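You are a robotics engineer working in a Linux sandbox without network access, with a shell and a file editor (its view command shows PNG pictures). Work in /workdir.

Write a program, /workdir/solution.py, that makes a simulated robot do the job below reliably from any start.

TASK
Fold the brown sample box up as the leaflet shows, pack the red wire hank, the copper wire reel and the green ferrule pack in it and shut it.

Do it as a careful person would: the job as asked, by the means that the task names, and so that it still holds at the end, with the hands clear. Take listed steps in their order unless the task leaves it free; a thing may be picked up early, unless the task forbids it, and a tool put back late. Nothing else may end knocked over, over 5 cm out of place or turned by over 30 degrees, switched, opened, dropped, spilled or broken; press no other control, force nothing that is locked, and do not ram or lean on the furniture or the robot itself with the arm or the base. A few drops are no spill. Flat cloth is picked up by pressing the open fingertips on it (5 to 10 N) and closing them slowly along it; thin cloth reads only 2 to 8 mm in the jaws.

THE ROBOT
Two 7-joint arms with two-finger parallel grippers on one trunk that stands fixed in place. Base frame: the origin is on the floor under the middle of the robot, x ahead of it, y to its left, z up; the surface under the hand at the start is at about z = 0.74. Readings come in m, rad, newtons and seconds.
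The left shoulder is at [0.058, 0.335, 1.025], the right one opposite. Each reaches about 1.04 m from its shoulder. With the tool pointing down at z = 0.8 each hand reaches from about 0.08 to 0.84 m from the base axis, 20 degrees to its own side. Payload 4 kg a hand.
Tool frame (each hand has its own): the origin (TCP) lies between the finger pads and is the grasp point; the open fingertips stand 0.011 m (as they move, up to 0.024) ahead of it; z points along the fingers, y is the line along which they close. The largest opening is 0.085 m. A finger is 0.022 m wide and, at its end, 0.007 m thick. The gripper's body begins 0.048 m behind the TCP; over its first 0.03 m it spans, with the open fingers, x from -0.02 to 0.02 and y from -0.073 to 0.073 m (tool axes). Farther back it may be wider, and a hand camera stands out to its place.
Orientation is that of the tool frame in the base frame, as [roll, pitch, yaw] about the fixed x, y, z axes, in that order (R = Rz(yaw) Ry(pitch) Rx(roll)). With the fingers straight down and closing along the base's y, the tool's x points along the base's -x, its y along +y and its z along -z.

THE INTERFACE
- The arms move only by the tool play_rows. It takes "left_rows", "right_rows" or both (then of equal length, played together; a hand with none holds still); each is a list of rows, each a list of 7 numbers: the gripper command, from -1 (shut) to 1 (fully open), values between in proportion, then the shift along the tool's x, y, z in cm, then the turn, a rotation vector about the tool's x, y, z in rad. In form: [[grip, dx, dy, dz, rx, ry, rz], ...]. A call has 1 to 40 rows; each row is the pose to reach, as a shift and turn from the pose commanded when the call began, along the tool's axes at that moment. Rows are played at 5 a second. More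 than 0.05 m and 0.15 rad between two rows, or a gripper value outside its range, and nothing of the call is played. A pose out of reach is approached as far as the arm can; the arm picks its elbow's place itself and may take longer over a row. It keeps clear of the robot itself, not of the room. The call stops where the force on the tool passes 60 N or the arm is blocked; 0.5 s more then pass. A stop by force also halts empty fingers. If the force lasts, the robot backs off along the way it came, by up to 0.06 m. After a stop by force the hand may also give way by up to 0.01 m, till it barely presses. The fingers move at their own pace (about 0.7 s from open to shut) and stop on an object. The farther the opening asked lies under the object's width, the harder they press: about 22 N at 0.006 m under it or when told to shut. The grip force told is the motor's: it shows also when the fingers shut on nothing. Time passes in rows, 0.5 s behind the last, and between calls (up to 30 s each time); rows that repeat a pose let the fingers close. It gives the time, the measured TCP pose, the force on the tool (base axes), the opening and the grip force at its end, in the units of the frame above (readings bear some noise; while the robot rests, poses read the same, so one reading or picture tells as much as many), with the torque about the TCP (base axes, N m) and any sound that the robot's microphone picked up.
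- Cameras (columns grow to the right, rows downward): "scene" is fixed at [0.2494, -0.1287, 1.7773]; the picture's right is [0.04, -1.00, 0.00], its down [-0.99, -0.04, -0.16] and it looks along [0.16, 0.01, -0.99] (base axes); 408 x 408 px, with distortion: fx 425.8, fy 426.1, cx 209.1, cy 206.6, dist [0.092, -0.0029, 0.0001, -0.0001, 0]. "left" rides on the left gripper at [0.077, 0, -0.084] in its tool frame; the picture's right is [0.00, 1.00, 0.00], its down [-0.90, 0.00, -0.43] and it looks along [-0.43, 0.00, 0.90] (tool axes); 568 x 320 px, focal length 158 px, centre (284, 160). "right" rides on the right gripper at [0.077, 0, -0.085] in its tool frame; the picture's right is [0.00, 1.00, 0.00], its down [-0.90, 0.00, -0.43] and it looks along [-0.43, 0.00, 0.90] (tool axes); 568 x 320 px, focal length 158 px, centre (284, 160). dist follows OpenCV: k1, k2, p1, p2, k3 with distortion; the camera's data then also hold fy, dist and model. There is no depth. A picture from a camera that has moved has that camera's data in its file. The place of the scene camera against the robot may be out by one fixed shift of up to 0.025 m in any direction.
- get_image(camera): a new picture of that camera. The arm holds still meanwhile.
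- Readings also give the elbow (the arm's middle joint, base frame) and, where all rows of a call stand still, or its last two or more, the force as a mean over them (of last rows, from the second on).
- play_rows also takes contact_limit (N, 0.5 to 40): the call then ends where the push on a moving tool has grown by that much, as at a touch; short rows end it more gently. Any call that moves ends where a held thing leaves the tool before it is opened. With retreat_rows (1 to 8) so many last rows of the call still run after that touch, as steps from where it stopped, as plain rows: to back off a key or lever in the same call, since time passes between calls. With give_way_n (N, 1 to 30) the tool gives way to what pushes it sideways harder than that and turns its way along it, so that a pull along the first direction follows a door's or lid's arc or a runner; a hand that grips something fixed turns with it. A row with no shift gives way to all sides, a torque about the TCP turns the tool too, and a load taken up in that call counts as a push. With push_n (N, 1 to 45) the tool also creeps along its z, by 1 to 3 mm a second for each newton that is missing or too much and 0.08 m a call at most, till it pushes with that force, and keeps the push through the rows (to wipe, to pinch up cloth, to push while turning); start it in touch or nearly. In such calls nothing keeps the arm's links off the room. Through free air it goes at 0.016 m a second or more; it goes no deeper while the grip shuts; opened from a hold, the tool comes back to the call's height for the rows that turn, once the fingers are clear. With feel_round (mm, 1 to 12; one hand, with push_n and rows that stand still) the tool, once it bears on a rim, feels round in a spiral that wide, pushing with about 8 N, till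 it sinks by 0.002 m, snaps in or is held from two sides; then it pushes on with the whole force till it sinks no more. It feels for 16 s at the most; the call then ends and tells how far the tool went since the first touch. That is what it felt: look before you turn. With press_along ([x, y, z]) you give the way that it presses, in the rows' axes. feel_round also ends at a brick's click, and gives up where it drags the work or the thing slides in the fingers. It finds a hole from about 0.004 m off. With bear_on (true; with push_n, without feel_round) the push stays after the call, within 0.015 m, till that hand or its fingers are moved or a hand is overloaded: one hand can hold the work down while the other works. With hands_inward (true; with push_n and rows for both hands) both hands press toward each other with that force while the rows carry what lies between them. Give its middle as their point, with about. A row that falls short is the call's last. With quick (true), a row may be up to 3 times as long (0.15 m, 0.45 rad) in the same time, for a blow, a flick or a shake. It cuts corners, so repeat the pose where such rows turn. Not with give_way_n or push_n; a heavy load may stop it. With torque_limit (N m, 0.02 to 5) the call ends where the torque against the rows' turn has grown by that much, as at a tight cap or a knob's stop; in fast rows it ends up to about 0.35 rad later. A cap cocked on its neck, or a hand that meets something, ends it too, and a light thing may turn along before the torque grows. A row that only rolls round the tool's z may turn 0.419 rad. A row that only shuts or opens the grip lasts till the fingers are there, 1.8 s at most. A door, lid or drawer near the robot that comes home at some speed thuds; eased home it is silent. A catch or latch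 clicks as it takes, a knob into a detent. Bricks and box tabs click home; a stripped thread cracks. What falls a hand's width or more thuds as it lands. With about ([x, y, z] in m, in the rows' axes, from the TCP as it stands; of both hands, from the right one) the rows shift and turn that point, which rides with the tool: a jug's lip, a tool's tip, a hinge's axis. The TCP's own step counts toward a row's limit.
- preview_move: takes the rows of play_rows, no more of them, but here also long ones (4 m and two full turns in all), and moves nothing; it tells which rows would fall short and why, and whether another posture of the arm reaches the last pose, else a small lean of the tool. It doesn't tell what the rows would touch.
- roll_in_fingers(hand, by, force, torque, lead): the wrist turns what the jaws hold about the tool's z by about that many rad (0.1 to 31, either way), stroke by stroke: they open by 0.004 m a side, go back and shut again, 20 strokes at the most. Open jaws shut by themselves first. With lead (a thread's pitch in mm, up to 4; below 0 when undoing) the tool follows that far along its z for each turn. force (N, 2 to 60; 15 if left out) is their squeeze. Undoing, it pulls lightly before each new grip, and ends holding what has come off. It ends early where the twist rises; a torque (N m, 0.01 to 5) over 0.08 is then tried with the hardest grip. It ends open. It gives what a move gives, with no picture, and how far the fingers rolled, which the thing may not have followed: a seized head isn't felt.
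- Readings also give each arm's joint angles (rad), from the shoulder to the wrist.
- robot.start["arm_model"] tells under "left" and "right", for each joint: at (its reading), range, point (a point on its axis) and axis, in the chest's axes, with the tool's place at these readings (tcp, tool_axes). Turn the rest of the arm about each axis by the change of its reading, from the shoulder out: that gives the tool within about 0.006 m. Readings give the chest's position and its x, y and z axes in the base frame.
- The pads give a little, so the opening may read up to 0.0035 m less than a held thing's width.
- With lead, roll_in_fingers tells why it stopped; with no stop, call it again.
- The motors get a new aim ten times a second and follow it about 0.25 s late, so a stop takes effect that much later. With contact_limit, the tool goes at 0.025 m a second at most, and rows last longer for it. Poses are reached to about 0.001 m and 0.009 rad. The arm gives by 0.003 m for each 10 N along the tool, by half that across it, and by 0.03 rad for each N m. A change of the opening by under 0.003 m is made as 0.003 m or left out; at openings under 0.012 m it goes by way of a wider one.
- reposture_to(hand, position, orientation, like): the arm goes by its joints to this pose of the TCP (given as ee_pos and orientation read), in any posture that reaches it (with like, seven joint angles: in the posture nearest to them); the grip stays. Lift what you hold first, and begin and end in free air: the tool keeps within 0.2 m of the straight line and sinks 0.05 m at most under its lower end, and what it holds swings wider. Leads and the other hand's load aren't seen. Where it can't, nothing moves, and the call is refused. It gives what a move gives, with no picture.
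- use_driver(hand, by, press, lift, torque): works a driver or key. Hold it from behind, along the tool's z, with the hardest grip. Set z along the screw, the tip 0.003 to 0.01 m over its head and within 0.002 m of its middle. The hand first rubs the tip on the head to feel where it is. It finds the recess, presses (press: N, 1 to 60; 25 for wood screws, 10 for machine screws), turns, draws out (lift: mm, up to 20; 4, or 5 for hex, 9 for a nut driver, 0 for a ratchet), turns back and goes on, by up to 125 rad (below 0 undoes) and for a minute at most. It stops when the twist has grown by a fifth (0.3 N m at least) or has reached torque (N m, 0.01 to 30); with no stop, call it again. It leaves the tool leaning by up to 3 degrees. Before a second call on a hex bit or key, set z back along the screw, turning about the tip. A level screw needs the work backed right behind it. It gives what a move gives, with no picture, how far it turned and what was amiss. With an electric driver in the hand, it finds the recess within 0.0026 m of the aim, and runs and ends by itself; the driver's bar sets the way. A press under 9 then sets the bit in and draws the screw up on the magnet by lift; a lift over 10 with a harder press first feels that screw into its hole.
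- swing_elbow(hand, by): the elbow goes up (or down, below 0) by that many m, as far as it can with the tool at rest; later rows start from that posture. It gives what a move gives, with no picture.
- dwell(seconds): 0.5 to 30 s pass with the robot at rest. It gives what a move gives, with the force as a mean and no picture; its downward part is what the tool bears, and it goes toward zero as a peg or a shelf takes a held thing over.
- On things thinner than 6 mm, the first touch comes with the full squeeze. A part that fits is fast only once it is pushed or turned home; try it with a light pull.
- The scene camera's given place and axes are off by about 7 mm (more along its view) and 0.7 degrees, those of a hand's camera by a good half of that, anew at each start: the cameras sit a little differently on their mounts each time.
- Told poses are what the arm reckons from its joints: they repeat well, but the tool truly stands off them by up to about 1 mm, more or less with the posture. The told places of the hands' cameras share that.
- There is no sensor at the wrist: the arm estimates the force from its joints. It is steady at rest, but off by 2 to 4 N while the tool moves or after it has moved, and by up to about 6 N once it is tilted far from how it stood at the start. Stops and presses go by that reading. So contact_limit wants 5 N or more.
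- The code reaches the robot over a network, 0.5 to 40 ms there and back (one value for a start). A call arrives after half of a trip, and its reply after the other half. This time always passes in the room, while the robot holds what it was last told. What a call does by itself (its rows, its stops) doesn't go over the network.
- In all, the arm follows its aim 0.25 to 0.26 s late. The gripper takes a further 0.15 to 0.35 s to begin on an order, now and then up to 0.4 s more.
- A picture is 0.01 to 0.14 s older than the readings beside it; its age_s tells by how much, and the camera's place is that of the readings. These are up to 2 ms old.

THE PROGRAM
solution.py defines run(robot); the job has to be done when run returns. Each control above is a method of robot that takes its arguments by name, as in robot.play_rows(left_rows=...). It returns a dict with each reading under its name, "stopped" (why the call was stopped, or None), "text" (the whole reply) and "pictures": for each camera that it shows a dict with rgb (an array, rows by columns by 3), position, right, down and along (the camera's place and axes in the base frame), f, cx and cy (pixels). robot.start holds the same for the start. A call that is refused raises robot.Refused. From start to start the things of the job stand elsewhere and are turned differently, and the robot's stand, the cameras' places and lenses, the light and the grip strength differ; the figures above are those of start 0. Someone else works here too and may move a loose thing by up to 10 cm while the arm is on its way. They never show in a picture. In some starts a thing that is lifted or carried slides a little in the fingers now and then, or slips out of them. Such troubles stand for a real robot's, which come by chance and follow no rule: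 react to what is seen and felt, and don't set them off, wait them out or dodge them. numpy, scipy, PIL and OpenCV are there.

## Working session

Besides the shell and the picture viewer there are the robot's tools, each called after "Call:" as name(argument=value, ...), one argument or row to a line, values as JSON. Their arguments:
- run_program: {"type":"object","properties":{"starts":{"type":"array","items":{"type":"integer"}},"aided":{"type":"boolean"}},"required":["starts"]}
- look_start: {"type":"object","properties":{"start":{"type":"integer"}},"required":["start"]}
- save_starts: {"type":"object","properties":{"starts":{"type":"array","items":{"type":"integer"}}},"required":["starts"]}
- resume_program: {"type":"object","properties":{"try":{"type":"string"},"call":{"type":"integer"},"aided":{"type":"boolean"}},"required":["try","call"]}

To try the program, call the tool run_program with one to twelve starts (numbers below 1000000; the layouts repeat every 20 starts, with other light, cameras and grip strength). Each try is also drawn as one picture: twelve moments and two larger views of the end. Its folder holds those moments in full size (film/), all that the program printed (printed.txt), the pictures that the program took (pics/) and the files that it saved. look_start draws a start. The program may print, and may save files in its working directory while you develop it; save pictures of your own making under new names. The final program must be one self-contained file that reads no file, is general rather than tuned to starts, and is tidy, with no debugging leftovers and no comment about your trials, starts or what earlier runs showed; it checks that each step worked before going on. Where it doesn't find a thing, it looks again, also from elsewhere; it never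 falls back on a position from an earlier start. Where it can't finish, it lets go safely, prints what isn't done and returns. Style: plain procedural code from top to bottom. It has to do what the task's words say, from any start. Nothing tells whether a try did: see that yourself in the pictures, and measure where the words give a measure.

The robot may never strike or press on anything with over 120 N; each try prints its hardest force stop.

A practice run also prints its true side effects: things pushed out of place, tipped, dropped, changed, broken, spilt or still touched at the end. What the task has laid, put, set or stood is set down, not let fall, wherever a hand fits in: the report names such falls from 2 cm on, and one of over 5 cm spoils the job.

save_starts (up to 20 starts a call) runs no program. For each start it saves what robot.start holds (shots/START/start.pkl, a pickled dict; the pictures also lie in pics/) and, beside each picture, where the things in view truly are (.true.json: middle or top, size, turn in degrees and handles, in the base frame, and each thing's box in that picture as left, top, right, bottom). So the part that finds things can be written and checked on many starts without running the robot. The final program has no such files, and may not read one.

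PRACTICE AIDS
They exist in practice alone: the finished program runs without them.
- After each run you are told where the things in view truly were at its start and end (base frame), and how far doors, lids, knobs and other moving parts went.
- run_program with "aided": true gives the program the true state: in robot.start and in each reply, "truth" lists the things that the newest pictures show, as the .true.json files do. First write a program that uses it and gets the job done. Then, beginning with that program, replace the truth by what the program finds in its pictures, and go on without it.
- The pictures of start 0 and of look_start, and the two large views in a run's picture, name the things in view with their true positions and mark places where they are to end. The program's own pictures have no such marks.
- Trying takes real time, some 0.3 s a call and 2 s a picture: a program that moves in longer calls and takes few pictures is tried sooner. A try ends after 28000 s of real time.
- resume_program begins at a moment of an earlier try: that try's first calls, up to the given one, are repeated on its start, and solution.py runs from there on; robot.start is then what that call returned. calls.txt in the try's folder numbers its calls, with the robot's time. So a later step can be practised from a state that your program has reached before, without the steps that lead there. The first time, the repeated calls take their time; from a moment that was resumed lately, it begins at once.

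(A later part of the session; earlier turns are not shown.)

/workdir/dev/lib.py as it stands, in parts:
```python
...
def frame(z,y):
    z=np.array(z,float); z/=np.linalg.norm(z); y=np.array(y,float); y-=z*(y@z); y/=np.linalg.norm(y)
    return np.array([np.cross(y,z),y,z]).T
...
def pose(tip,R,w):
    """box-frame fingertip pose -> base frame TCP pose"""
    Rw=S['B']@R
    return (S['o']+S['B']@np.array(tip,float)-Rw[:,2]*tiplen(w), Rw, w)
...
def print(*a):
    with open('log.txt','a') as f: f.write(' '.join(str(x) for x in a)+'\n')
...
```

```bash
mkdir -p /workdir/src; cd /workdir/src
cat > a_head.py <<'E'
"""Fold the sample box, pack the hank, the reel and the ferrule pack in it, and shut it.

Lengths are in mm, angles in degrees and forces in N. The box frame lies on the table under the
middle of the box's floor: u runs across the box, v from the front wall toward the lid, z up.
A pose is (TCP position, tool axes, opening) in the base frame.
"""
import itertools
from types import SimpleNamespace

import cv2
import numpy as np
from scipy import ndimage
from scipy.optimize import least_squares
from scipy.spatial.transform import Rotation

LEFT, RIGHT = "left", "right"
HANDS = (LEFT, RIGHT)
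SHOULDER = {LEFT: (58, 335), RIGHT: (58, -335)}
TABLE = 740.0
CARD = 3.0
OPEN = 85.0
TRIES = 5
UP = np.array([0.0, 0.0, 1.0])
FRONT, BACK, FAR = (0, -1), (0, 1), (-1, 0)

HANK, REEL, PACK = "red wire hank", "copper wire reel", "green ferrule pack"
SIZE = {HANK: (103, 39, 18), REEL: (52, 52, 20), PACK: (60, 40, 20)}
RADIUS = {HANK: 54, REEL: 26, PACK: 36}
BERTH = {HANK: (0, 44), REEL: (36, -19), PACK: (-32, -22)}

CELL = 4.0
MAP_X, MAP_Y = np.arange(100, 950, CELL), np.arange(-800, 700, CELL)

S = SimpleNamespace()


class Trouble(Exception):
    """An attempt went wrong and may be made again."""


class Unfinished(Exception):
    """The job cannot be finished."""


def sin(angle):
    return np.sin(np.radians(angle))


def cos(angle):
    return np.cos(np.radians(angle))


def wrap(angle, middle=0.0, period=360.0):
    return (angle - middle + period / 2) % period - period / 2 + middle


def rotation(vector):
    return cv2.Rodrigues(np.array(vector, float))[0]


def about(axis, angle):
    return rotation(np.radians(angle) * np.array(axis, float))


# ---------------------------------------------------------------- the shape of the box

def mirrored(half):
    return half + [(-u, v) for u, v in half[::-1]]


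def blank():
    """The panels of the flat blank: parent, a point on the hinge, outward direction, outline."""
    panels = {
        "floor": (None, (0, 0), BACK, mirrored([(81.5, -88.2), (81.5, 84.9)])),
        "front": ("floor", (0, -88.2), FRONT, mirrored([(83, -141.4), (83, -88.2)])),
        "top": ("front", (0, -141.4), FRONT, mirrored([(79.5, -148.1), (79.5, -141.4)])),
        "inner": ("top", (0, -148.1), FRONT, mirrored(
            [(26, -199.3), (28, -202.5), (58, -202.5), (60, -199.3), (75.5, -199.3), (78, -148.1)])),
        "back": ("floor", (0, 84.9), BACK, mirrored([(81.5, 84.9), (81.5, 137.8)])),
        "lid": ("back", (0, 137.8), BACK, mirrored([(77, 137.8), (77, 301.1)])),
        "flap": ("lid", (0, 301.1), BACK, mirrored([(72, 301.1), (60, 346.1)])),
    }
    side = [(81.5, -84.9), (134.7, -84.9), (134.7, 81.5), (81.5, 81.5)]
    ear = [(84.2, 0), (133.2, 0), (133.2, 39.8), (123.2, 59.8), (84.2, 59.8)]
    wing = [(77, 143.5), (86, 146), (95, 151.5), (104, 160.5), (113, 174), (122, 192), (122, 276), (77, 293.5)]
    for s in (1, -1):
        panels["side", s] = ("floor", (s * 81.5, 0), (s, 0), [(s * u, v) for u, v in side])
        panels["wing", s] = ("lid", (s * 77, 0), (s, 0), [(s * u, v) for u, v in wing])
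        for e, end in ((-1, -84.9), (1, 81.5)):
            panels["ear", s, e] = (("side", s), (0, end), (0, e), [(s * u, end + e * v) for u, v in ear])
    return panels


PANELS = blank()


def corner_points():
    """Panel numbers and flat places of the corners of both faces of all panels."""
    rows = [(i, *corner, z) for i, panel in enumerate(PANELS.values()) for z in (0, CARD) for corner in panel[3]]
    rows = np.array(rows, float)
    return rows[:, 0].astype(int), rows[:, 1:]


def rim_points(spacing=5):
    """Panel numbers, flat places and directions of points along the edges of all panels."""
    rows = []
    for i, (_, _, _, outline) in enumerate(PANELS.values()):
        for a, b in zip(np.array(outline), np.roll(outline, -1, axis=0)):
            length = np.linalg.norm(b - a)
            count = int(length / spacing)
            for k, z in itertools.product(range(count), (0, CARD)):
                rows.append((i, *(a + (b - a) * (k + 0.5) / count), z, *((b - a) / length), 0))
    rows = np.array(rows)
    return rows[:, 0].astype(int), rows[:, 1:4], rows[:, 4:]


CORNERS, RIM = corner_points(), rim_points()


def folded(box, panel, points):
    """Where points of the flat blank are in the base frame, at the box's place and hinge angles."""
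    placed = {None: (about(UP, box["yaw"]), np.array([box["x"], box["y"], TABLE]))}
    for name, (parent, point, out, _) in PANELS.items():
        axes, shift = placed[parent]
        bend = about((out[1], -out[0], 0), box.get(name, 0))
        hinge = np.array([*point, CARD / 2])
        placed[name] = (axes @ bend, shift + axes @ (hinge - bend @ hinge))
    axes = np.array([placed[name][0] for name in PANELS])[panel]
    shift = np.array([placed[name][1] for name in PANELS])[panel]
    return np.einsum("nij,nj->ni", axes, points) + shift


def silhouette(box, to_pixels, shape):
    """A mask of the box under a mapping from the base frame to (column, row)."""
    mask = np.zeros(shape, np.uint8)
    pixels = np.round(to_pixels(folded(box, *CORNERS)).clip(-9000, 9000)).astype("i4")
    for i in range(len(PANELS)):
        cv2.fillConvexPoly(mask, cv2.convexHull(pixels[CORNERS[0] == i]), 1)
    return mask


def box_axes():
    return about(UP, S.box["yaw"])


def from_box(point):
    return box_axes() @ np.array(point, float) + [S.box["x"], S.box["y"], TABLE]


def to_box(point):
    return (np.array(point, float) - [S.box["x"], S.box["y"], TABLE]) @ box_axes()


E
cat > b_move.py <<'E'
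# ---------------------------------------------------------------- moving the hands

DOWNWARD = np.diag([1.0, -1.0, -1.0])
MIDDLE_YAW = {LEFT: -30.0, RIGHT: 30.0}


def tip_length(opening):
    """How far the fingertips stand ahead of the TCP."""
    return np.sqrt(57.5 ** 2 - (opening / 2 - 5.7) ** 2) - 33


def tool(toward, lean, camera):
    """Axes of a downward tool that leans toward one level direction and has its camera toward another."""
    yaw = np.degrees(np.arctan2(camera[1], camera[0]))
    return about((-toward[1], toward[0], 0), lean) @ about(UP, yaw) @ DOWNWARD


def over_table(x, y, height, yaw, opening):
    """The pose of an upright tool with its fingertips at a height over the table."""
    return np.array([x, y, TABLE + height + tip_length(opening)]), about(UP, yaw) @ DOWNWARD, opening


def at(point, axes, opening=0.0):
    """The pose with the middle of the fingertips at a point of the box frame."""
    axes = box_axes() @ axes
    return from_box(point) - axes[:, 2] * tip_length(opening), axes, opening


def finger_at(point, axes, opening, finger):
    """The pose with the inner edge of one fingertip (+1: the one at the tool's +y) at a point."""
    return at(np.array(point, float) - finger * axes[:, 1] * opening / 2, axes, opening)


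def shifted(hand, by):
    position, axes, opening = S.aim[hand]
    return position + box_axes() @ np.array(by, float), axes, opening


def gripping(hand, opening):
    return (*S.aim[hand][:2], opening)


def width(hand):
    return 1000 * S.reply[hand + "_gripper_width"]


def measured(hand):
    axes = Rotation.from_euler("xyz", S.reply[hand + "_orientation"]).as_matrix()
    return 1000 * np.array(S.reply[hand + "_ee_pos"]), axes, width(hand)


def tip_of(pose):
    return to_box(pose[0] + pose[1][:, 2] * tip_length(pose[2]))


def tip(hand):
    return tip_of(measured(hand))


def force(hand):
    return np.array(S.reply[hand + "_contact_force"]) @ box_axes()


def call(control, **arguments):
    try:
        S.reply = getattr(S.robot, control)(**arguments)
    except S.robot.Refused as refusal:
        raise Trouble(f"{control} was refused: {refusal}")
    for line in S.reply["text"].splitlines():
        if line.startswith("heard"):
            S.clicks += line.count("click")


def wait(seconds):
    call("dwell", seconds=seconds)


def adopt_pose(hand):
    S.aim[hand] = (*measured(hand)[:2], S.aim[hand][2])


def lean_and_yaw(hand, axes):
    """The tool's lean as a rotation vector, and its yaw within the wrist's range."""
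    pivot = np.cross(-UP, axes[:, 2])
    size = np.linalg.norm(pivot)
    lean = pivot * np.arctan2(size, -axes[2, 2]) / max(size, 1e-12)
    x = rotation(-lean) @ axes[:, 0]
    return lean, wrap(np.degrees(np.arctan2(x[1], x[0])), MIDDLE_YAW[hand])


def between(hand, a, b, t):
    (lean_a, yaw_a), (lean_b, yaw_b) = lean_and_yaw(hand, a[1]), lean_and_yaw(hand, b[1])
    axes = rotation(lean_a + (lean_b - lean_a) * t) @ about(UP, yaw_a + (yaw_b - yaw_a) * t) @ DOWNWARD
    return a[0] + (b[0] - a[0]) * t, axes, a[2] + (b[2] - a[2]) * t


def turn_size(hand, a, b):
    """An upper bound, in rad, of the turn from one pose to another."""
    (lean_a, yaw_a), (lean_b, yaw_b) = lean_and_yaw(hand, a[1]), lean_and_yaw(hand, b[1])
    lean, yaw = np.linalg.norm(lean_b - lean_a), abs(np.radians(yaw_b - yaw_a))
    return np.hypot(lean, yaw) + 0.3 * min(lean, yaw)


def row(start, pose):
    shift = (pose[0] - start[0]) @ start[1] / 10
    turn = Rotation.from_matrix(start[1].T @ pose[1]).as_rotvec()
    return [float(value) for value in (np.clip(2 * pose[2] / OPEN - 1, -1, 1), *shift, *turn)]


def subdivide(paths, step):
    """Cut the hands' paths into equally many short pieces."""
    count = max(len(path) for path in paths.values())
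    paths = {hand: [S.aim[hand]] + path + path[-1:] * (count - len(path)) for hand, path in paths.items()}
    pieces = {hand: [] for hand in paths}
    for i in range(count):
        parts = 1
        for hand, path in paths.items():
            distance = np.linalg.norm(path[i + 1][0] - path[i][0])
            parts = max(parts, int(np.ceil(max(distance / step, turn_size(hand, path[i], path[i + 1]) / 0.14))))
        for hand, path in paths.items():
            pieces[hand] += [between(hand, path[i], path[i + 1], (k + 1) / parts) for k in range(parts)]
    return pieces


def move_both(paths, step=40, touch=None, roughly=False):
    """Take the hands through their poses together, at most step mm a row.

    With touch, the move ends where the push grows by that much, and True is returned. With
    roughly, a pose may be out of reach. Any other stop raises Trouble.
    """
    pieces = subdivide({hand: path if isinstance(path, list) else [path] for hand, path in paths.items()}, step)
    options = {"contact_limit": touch} if touch else {}
    while all(pieces.values()):
        count = 40
        for hand, poses in pieces.items():
            turns = np.cumsum([turn_size(hand, a, b) for a, b in zip([S.aim[hand]] + poses, poses)])
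            count = min(count, max(1, int((turns < 2.6).sum())))
        rows = {hand + "_rows": [row(S.aim[hand], pose) for pose in poses[:count]] for hand, poses in pieces.items()}
        call("play_rows", **rows, **options)
        for hand, poses in pieces.items():
            S.aim[hand], pieces[hand] = poses[count - 1], poses[count:]
        if S.reply["stopped"]:
            for hand in HANDS:
                adopt_pose(hand)
            if touch and "as was asked" in S.reply["text"]:
                return True
            raise Trouble(S.reply["stopped"])
        for hand in pieces:
            if f"{hand} hand out of reach" in S.reply["text"]:
                miss = np.linalg.norm(measured(hand)[0] - S.aim[hand][0])
                if miss > 2:
                    adopt_pose(hand)
                if miss > 6 and not roughly:
                    raise Trouble(f"the {hand} hand cannot reach")
    return False


def move(hand, path, **options):
    return move_both({hand: path}, **options)


def press(hand, place, axes, push, height=CARD):
    """Set the shut fingers on a surface of that height and bear on it."""
    move(hand, at((*place, height + 12), axes))
    unloaded = force(hand)
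    lowest_corner = abs(axes[2, 0]) * 11 + abs(axes[2, 1]) * 6.5
    move(hand, at((*place, height + lowest_corner - 1), axes), step=6)
    for share in (0.45, 0.8, 1, 1):
        missing = share * push * UP - (force(hand) - unloaded)
        move(hand, [shifted(hand, -0.5 * missing)] * 2)


def lift(hand, by):
    """Take the load off a hand and raise it."""
    position, axes, _ = measured(hand)
    move(hand, [(position + UP * z, axes, S.aim[hand][2]) for z in (3, by)])
    if np.linalg.norm(measured(hand)[0] - S.aim[hand][0]) > 2.5:
        adopt_pose(hand)


def rise(height):
    """Raise both hands straight up until their fingertips are at least that high."""
    paths = {hand: shifted(hand, UP * max(0, height - tip_of(S.aim[hand])[2])) for hand in HANDS}
    if min(tip_of(S.aim[hand])[2] for hand in HANDS) < height - 5:
        move_both(paths, roughly=True)


def take_posture():
    """Bring both arms into a posture with the elbows up and the cameras ahead."""
    for hand, y in ((LEFT, 0.2), (RIGHT, -0.27)):
        call("reposture_to", hand=hand, position=[0.42, y, 1.03], orientation=[np.pi, 0, 0],
             like=[0.35, 0.25, 0, 1.7, 0, 1.2, -0.35])
        adopt_pose(hand)


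def back_off():
    """Set down or let go of what the hands hold, and draw them back along their fingers."""
    for hand in HANDS:
        try:
            if S.aim[hand][2] == 0 and width(hand) > 10:
                move(hand, shifted(hand, UP * (2 - tip(hand)[2])), step=5, touch=6)
            if S.aim[hand][2] == 0 and width(hand) > 1.5:
                move(hand, [gripping(hand, min(OPEN, width(hand) + 14))] * 3)
            position, axes, opening = S.aim[hand]
            move(hand, (position - 60 * axes[:, 2], axes, opening), step=10, roughly=True)
            adopt_pose(hand)
        except Trouble as trouble:
            print(f"While drawing back: {trouble}")


E
cat > c_see.py <<'E'
# ---------------------------------------------------------------- pictures

def take_picture(hand):
    """A hand's picture, with measures of how far each pixel is card (warm) or table (blue)."""
    call("get_image", camera=hand)
    picture = dict(S.reply["pictures"][hand], hand=hand)
    red, _, blue = np.moveaxis(picture["rgb"].astype("f4"), 2, 0)
    picture["contrast"] = red - blue
    picture["warmth"] = (red - blue) / (red + blue + 20)
    picture["card"] = np.clip(picture["warmth"] / 0.15, -1, 1)
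    return picture


def pictures_from(poses):
    move_both(poses, roughly=True)
    for hand in poses:
        if np.linalg.norm(measured(hand)[0] - S.aim[hand][0]) > 2.5:
            adopt_pose(hand)
    return [take_picture(hand) for hand in poses]


def camera(picture):
    """The place and axes of a picture's camera, corrected for how it sits on its mount."""
    axes = np.array([picture["right"], picture["down"], picture["along"]]).T
    mount = S.mount[picture["hand"]]
    return 1000 * np.array(picture["position"]) + axes @ mount[:3], axes @ rotation(np.radians(mount[3:]))


def project(picture, points):
    eye, axes = camera(picture)
    seen = (points - eye) @ axes
    return seen[..., :2] / np.maximum(seen[..., 2:], 10) * picture["f"] + [picture["cx"] - 0.5, picture["cy"] - 0.5]


def sample(image, pixels):
    pixels = pixels.astype("f4")
    return cv2.remap(image, pixels[..., 0], pixels[..., 1], cv2.INTER_LINEAR, borderValue=0)


def from_above(picture, image, height=0.0, xs=MAP_X, ys=MAP_Y):
    """An image as a map of a level plane, with rows along x and columns along y."""
    x, y = np.meshgrid(xs, ys, indexing="ij")
    return sample(image, project(picture, np.dstack([x, y, np.full_like(x, TABLE + height)])))


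def to_cells(points):
    return (points[..., 1::-1] - [MAP_Y[0], MAP_X[0]]) / CELL


def disc(radius):
    size = 2 * int(round(radius)) + 1
    return cv2.getStructuringElement(cv2.MORPH_ELLIPSE, (size, size))


def distance_from(x, y):
    return np.hypot(MAP_X[:, None] - x, MAP_Y[None, :] - y)


# ---------------------------------------------------------------- finding the box

def search_box(pictures, yaws, within):
    """Find the box coarsely, by laying its silhouette over maps of the pictures."""
    maps = [from_above(picture, picture["card"]) for picture in pictures]
    allowed = distance_from(S.box["x"], S.box["y"]) <= within
    found = []
    for yaw in yaws:
        box, score = dict(S.box, yaw=yaw), 0
        for picture, seen in zip(pictures, maps):
            eye = camera(picture)[0]

            def on_table(points):
                foot = eye + (points - eye) * (TABLE - eye[2]) / np.minimum(points[:, 2:] - eye[2], -10)
                return (foot[:, 1::-1] - [box["y"], box["x"]]) / CELL + 110

            inside = silhouette(box, on_table, (221, 221))
            ring = cv2.dilate(inside, disc(25 / CELL)) - inside
            pattern = inside / inside.sum() - ring / ring.sum()
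            score = score + cv2.filter2D(seen, -1, pattern, borderType=cv2.BORDER_CONSTANT)
        i, j = np.unravel_index(np.argmax(np.where(allowed, score, -np.inf)), score.shape)
        found.append((score[i, j], MAP_X[i], MAP_Y[j], yaw))
    S.box.update(zip(("x", "y", "yaw"), max(found)[1:]))


def search_angles(pictures, choices):
    """Take the hinge angles, out of the choices, at which the box covers most card and least table."""
    expected = np.array([S.box.get(hinge, 0) for hinge in choices], float)

    def score(angles):
        box = {**S.box, **dict(zip(choices, angles))}
        covered = sum(p["card"][silhouette(box, lambda points: project(p, points), p["card"].shape) > 0].sum()
                      for p in pictures)
        return covered - np.abs(angles - expected).sum()

    S.box.update(zip(choices, max([expected, *itertools.product(*choices.values())], key=score)))


def match_outline(picture, reach):
    """Pair points of the box's outline with edges between card and table, up to reach pixels away."""
    panel, points, along = RIM
    pixels = project(picture, folded(S.box, panel, points))
    tangent = project(picture, folded(S.box, panel, points + along)) - pixels
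    length = np.linalg.norm(tangent, axis=1)
    normal = tangent[:, ::-1] * [1, -1] / (length[:, None] + 1e-9)
    rows, columns = picture["card"].shape
    mask = 255 * silhouette(S.box, lambda p: 3 * project(picture, p) + 1, (3 * rows, 3 * columns))

    def covered(offset):
        return sample(mask, 3 * (pixels + normal * offset)[None] + 1)[0] > 127

    ahead, behind = covered(0.6), covered(-0.6)
    normal[ahead] *= -1
    keep = (ahead != behind) & ~covered(3) & (length > 0.1)
    keep &= (pixels > 3).all(axis=1) & (pixels < [columns - 4, rows - 4]).all(axis=1)
    if not keep.any():
        return None
    panel, points, pixels, normal = panel[keep], points[keep], pixels[keep], normal[keep]
    offsets = np.arange(-reach - 2, reach + 2.1, 0.5)
    lines = pixels[:, None] + normal[:, None] * offsets[:, None]
    warmth, contrast = sample(picture["warmth"], lines), sample(picture["contrast"], lines)
    edge = (contrast[:, 4:-5] > 0) & (contrast[:, 5:-4] <= 0) & (warmth[:, :-9] > 0.1) & (warmth[:, 9:] < -0.25)
    hit = edge.any(axis=1)
    i, j = np.arange(len(hit)), np.argmin(np.where(edge, np.abs(offsets[4:-5]), 99), axis=1) + 4
    offset = offsets[j] + 0.5 * contrast[i, j] / np.maximum(contrast[i, j] - contrast[i, j + 1], 1e-6)
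    missed = ~hit & ((warmth < -0.25).all(axis=1) | (warmth > 0.15).all(axis=1))
    return SimpleNamespace(picture=picture, panel=panel[hit], points=points[hit], normal=normal[hit],
                           pixels=(pixels + normal * offset[:, None])[hit], missed=missed.sum())


def fit_box(pictures, reaches, calibrate=False):
    """Fit the box's place and bent hinges, or the cameras' mounts, to its outline. Tell the share that fits."""
    keys = ["x", "y", "yaw"] + [name for name in PANELS if name in S.box]
    start = np.array([S.box[key] for key in keys], float)
    values = np.r_[start, S.mount[LEFT], S.mount[RIGHT], S.edge_bias] if calibrate else start

    def misfit(values, matches):
        S.box.update(zip(keys, values))
        if calibrate:
            S.mount, S.edge_bias = {LEFT: values[-13:-7], RIGHT: values[-7:-1]}, values[-1]
        errors = [((project(m.picture, folded(S.box, m.panel, m.points)) - m.pixels) * m.normal).sum(axis=1)
                  for m in matches]
        pull = np.r_[np.full(3, 0.01), np.full(len(keys) - 3, 0.1)] * (values[:len(keys)] - start)
        return np.r_[np.concatenate(errors) - S.edge_bias, pull, 0.05 * values[len(keys):]]

    for reach in reaches:
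        matches = [m for m in (match_outline(picture, reach) for picture in pictures) if m]
        hits = sum(len(m.panel) for m in matches)
        if hits < 40:
            return 0.0
        values = least_squares(misfit, values, args=(matches,), loss="soft_l1", f_scale=max(0.4, reach / 6),
                               max_nfev=12).x
        close = (np.abs(misfit(values, matches)[:hits]) < 1.2).sum()
    return close / (hits + sum(m.missed for m in matches))


def look_at_box(hinges=()):
    """Look at the box from both ends and bring its place and its hinge angles up to date.

    hinges: groups of hinges that may have changed, each with the angles to try.
    """
    height = 290 if "back" in S.box else 190
    rise(height - 60)
    expected = dict(S.box)
    for higher, aside in ((0, 0), (70, 0), (40, -60), (40, 60)):
        S.box = dict(expected)
        pictures = pictures_from({LEFT: at((aside, -70, height + higher), tool(FRONT, 0, FRONT), OPEN),
                                  RIGHT: at((aside, 200, height + higher), tool(BACK, 0, BACK), OPEN)})
        for searches in (0, 2):
            S.box = dict(expected)
            for _ in range(searches):
                search_box(pictures, expected["yaw"] + np.arange(-45, 46, 3), within=180)
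            for choices in hinges:
                search_angles(pictures, choices)
            if fit_box(pictures, (10, 6, 3, 2)) > 0.75:
                note_things(pictures)
                return pictures
    S.box = expected
    raise Trouble("the box is not to be made out")


# ---------------------------------------------------------------- finding the table and the things

def overview():
    """Pictures of the whole working part of the table."""
    rise(230)
    pictures = []
    for x, lean in ((480, 0), (450, 24)):
        axes = tool(FAR, lean, (1, 0))
        pictures += pictures_from({hand: (np.array([x, y, TABLE + 320]), axes, OPEN)
                                   for hand, y in ((LEFT, 170), (RIGHT, -250))})
    return pictures


def footprint(box):
    return silhouette(box, to_cells, (len(MAP_X), len(MAP_Y)))


def map_table(pictures):
    """Map the table's top, and on it the room that is bare or holds only the things of the job."""
    blue = sum(from_above(p, (p["warmth"] < -0.25).astype("f4")) for p in pictures)
    other = sum(from_above(p, ((p["warmth"] > -0.25) & (p["rgb"].max(axis=2) > 90)).astype("f4")) for p in pictures)
    bare = cv2.morphologyEx((blue > other).astype("u1"), cv2.MORPH_CLOSE, disc(1))
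    labels, count = ndimage.label(cv2.morphologyEx(bare, cv2.MORPH_OPEN, disc(24 / CELL)))
    large = np.flatnonzero(np.bincount(labels.ravel())[1:] * CELL ** 2 > 200 ** 2) + 1
    if not len(large):
        raise Trouble("the table is not to be made out")
    top = np.zeros_like(bare)
    cv2.fillConvexPoly(top, cv2.convexHull(cv2.findNonZero(np.isin(labels, large).astype("u1"))), 1)
    taken = (top & ~bare & ~cv2.dilate(footprint(S.box), disc(12 / CELL)) & 1).astype("u1")
    labels, count = ndimage.label(cv2.morphologyEx(taken, cv2.MORPH_OPEN, disc(2)))
    large = np.flatnonzero(np.bincount(labels.ravel())[1:] * CELL ** 2 > 130 ** 2) + 1
    S.room = (top > 0) & ~np.isin(labels, large)


def find_block(name, rgb, usable, grain):
    """The middle, as (row, column), and the direction of the hank or the pack on a map."""
    red, green, blue = np.moveaxis(rgb, 2, 0)
    if name == HANK:
        colour = (red - np.maximum(green, blue)) / (red + green + 20) > 0.28
    else:
        colour = (green - np.maximum(red, blue)) / (green + np.maximum(red, blue) + 20) > 0.06
    colour = cv2.morphologyEx((colour & usable).astype("u1"), cv2.MORPH_OPEN, disc(2 / grain))
    labels, count = ndimage.label(cv2.dilate(colour, disc((22 if name == HANK else 8) / grain)))
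    if not count:
        return None
    largest = np.argmax(np.bincount(labels[colour > 0]))
    cells = np.argwhere((labels == largest) & (colour > 0))
    middle, sides, yaw = cv2.minAreaRect(cells.astype("f4"))
    length, breadth = SIZE[name][:2]
    if not (0.85 * length < grain * max(sides) < length + 28 and 15 < grain * min(sides) < breadth + 28):
        return None
    return middle, yaw if sides[0] > sides[1] else yaw + 90


def find_reel(rgb, usable, grain):
    """The middle of the reel's pale round top on a map."""
    pale = np.minimum(rgb[..., 0], rgb[..., 1])

    def around(radius, angle):
        shift = np.array([[1, 0, radius * cos(angle) / grain], [0, 1, radius * sin(angle) / grain]])
        return cv2.warpAffine(pale, shift, pale.shape[::-1])

    steps = np.array([(around(22, angle) - around(31, angle)) / (around(22, angle) + 30) for angle in range(0, 360, 30)])
    score = np.where(usable, np.sort(steps, axis=0)[1], 0)
    if score.max() < 0.12:
        return None
    labels, _ = ndimage.label(score > 0.6 * score.max())
    return ndimage.center_of_mass(score, labels, labels.flat[np.argmax(score)]), 0.0


def find_thing(name, picture, near=None):
    """A thing's (x, y, yaw) from one picture, or None. With near, it is sought finely about that place."""
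    if near is None:
        grain, xs, ys = 2.0, np.arange(MAP_X[0], MAP_X[-1], 2.0), np.arange(MAP_Y[0], MAP_Y[-1], 2.0)
    else:
        grain, xs, ys = 1.0, near[0] + np.arange(-170.0, 170), near[1] + np.arange(-170.0, 170)
    height = SIZE[name][2] * (1 if name == REEL else 0.6)
    rgb = from_above(picture, picture["rgb"].astype("f4"), height, xs, ys)
    usable = sample(S.room.astype("f4"), to_cells(np.dstack(np.meshgrid(xs, ys, indexing="ij")))) > 0
    found = find_reel(rgb, usable, grain) if name == REEL else find_block(name, rgb, usable, grain)
    return found and (xs[0] + grain * found[0][0], ys[0] + grain * found[0][1], found[1])


def note_things(pictures):
    """Note where the pictures show the things, trusting the steepest view most. Tell which were seen."""
    seen = set()
    for name in SIZE:
        views = []
        for picture in pictures:
            place = find_thing(name, picture)
            if place:
                eye = camera(picture)[0]
                views.append((np.hypot(*(eye[:2] - place[:2])) / (eye[2] - TABLE), place))
        if views and min(views)[0] < 1.3:
            S.things[name] = min(views)[1]
            seen.add(name)
    return seen


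def survey():
    """Find the blank, calibrate both hand cameras on it, and map the table."""
    S.box, S.things = {"x": 450.0, "y": 0.0, "yaw": 180.0}, {}
    S.mount, S.edge_bias = {hand: np.zeros(6) for hand in HANDS}, 0.0
    wide = overview()
    search_box(wide, np.arange(0, 360, 4), within=600)
    if fit_box(wide, (16, 10, 6)) == 0:
        raise Trouble("the blank is not to be seen")
    ahead = 1 if cos(S.box["yaw"]) < 0 else -1
    near = []
    for outward in (1, -1):
        near += pictures_from({hand: at((0, 60 + end * 160, 190), tool(BACK, 0, (0, end * outward)), OPEN)
                               for hand, end in ((LEFT, -ahead), (RIGHT, ahead))})
    if fit_box(wide + near, (16, 10, 6, 3, 2, 2), calibrate=True) < 0.8:
        raise Trouble("the pictures of the blank do not agree")
    map_table(wide + near)
    note_things(wide + near)


def seek_thing(name):
    """Search the table for a thing, from several places."""
    if name in note_things(overview()):
        return
    for x, y in ((400, 330), (620, 330), (620, 60), (380, 60)):
        poses = {LEFT: over_table(x, y, 290, 0, OPEN), RIGHT: over_table(x, y - 500, 290, 0, OPEN)}
        if name in note_things(pictures_from(poses)):
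            return
    raise Trouble(f"the {name} is not to be seen")


E
```

```text
(no output)
```

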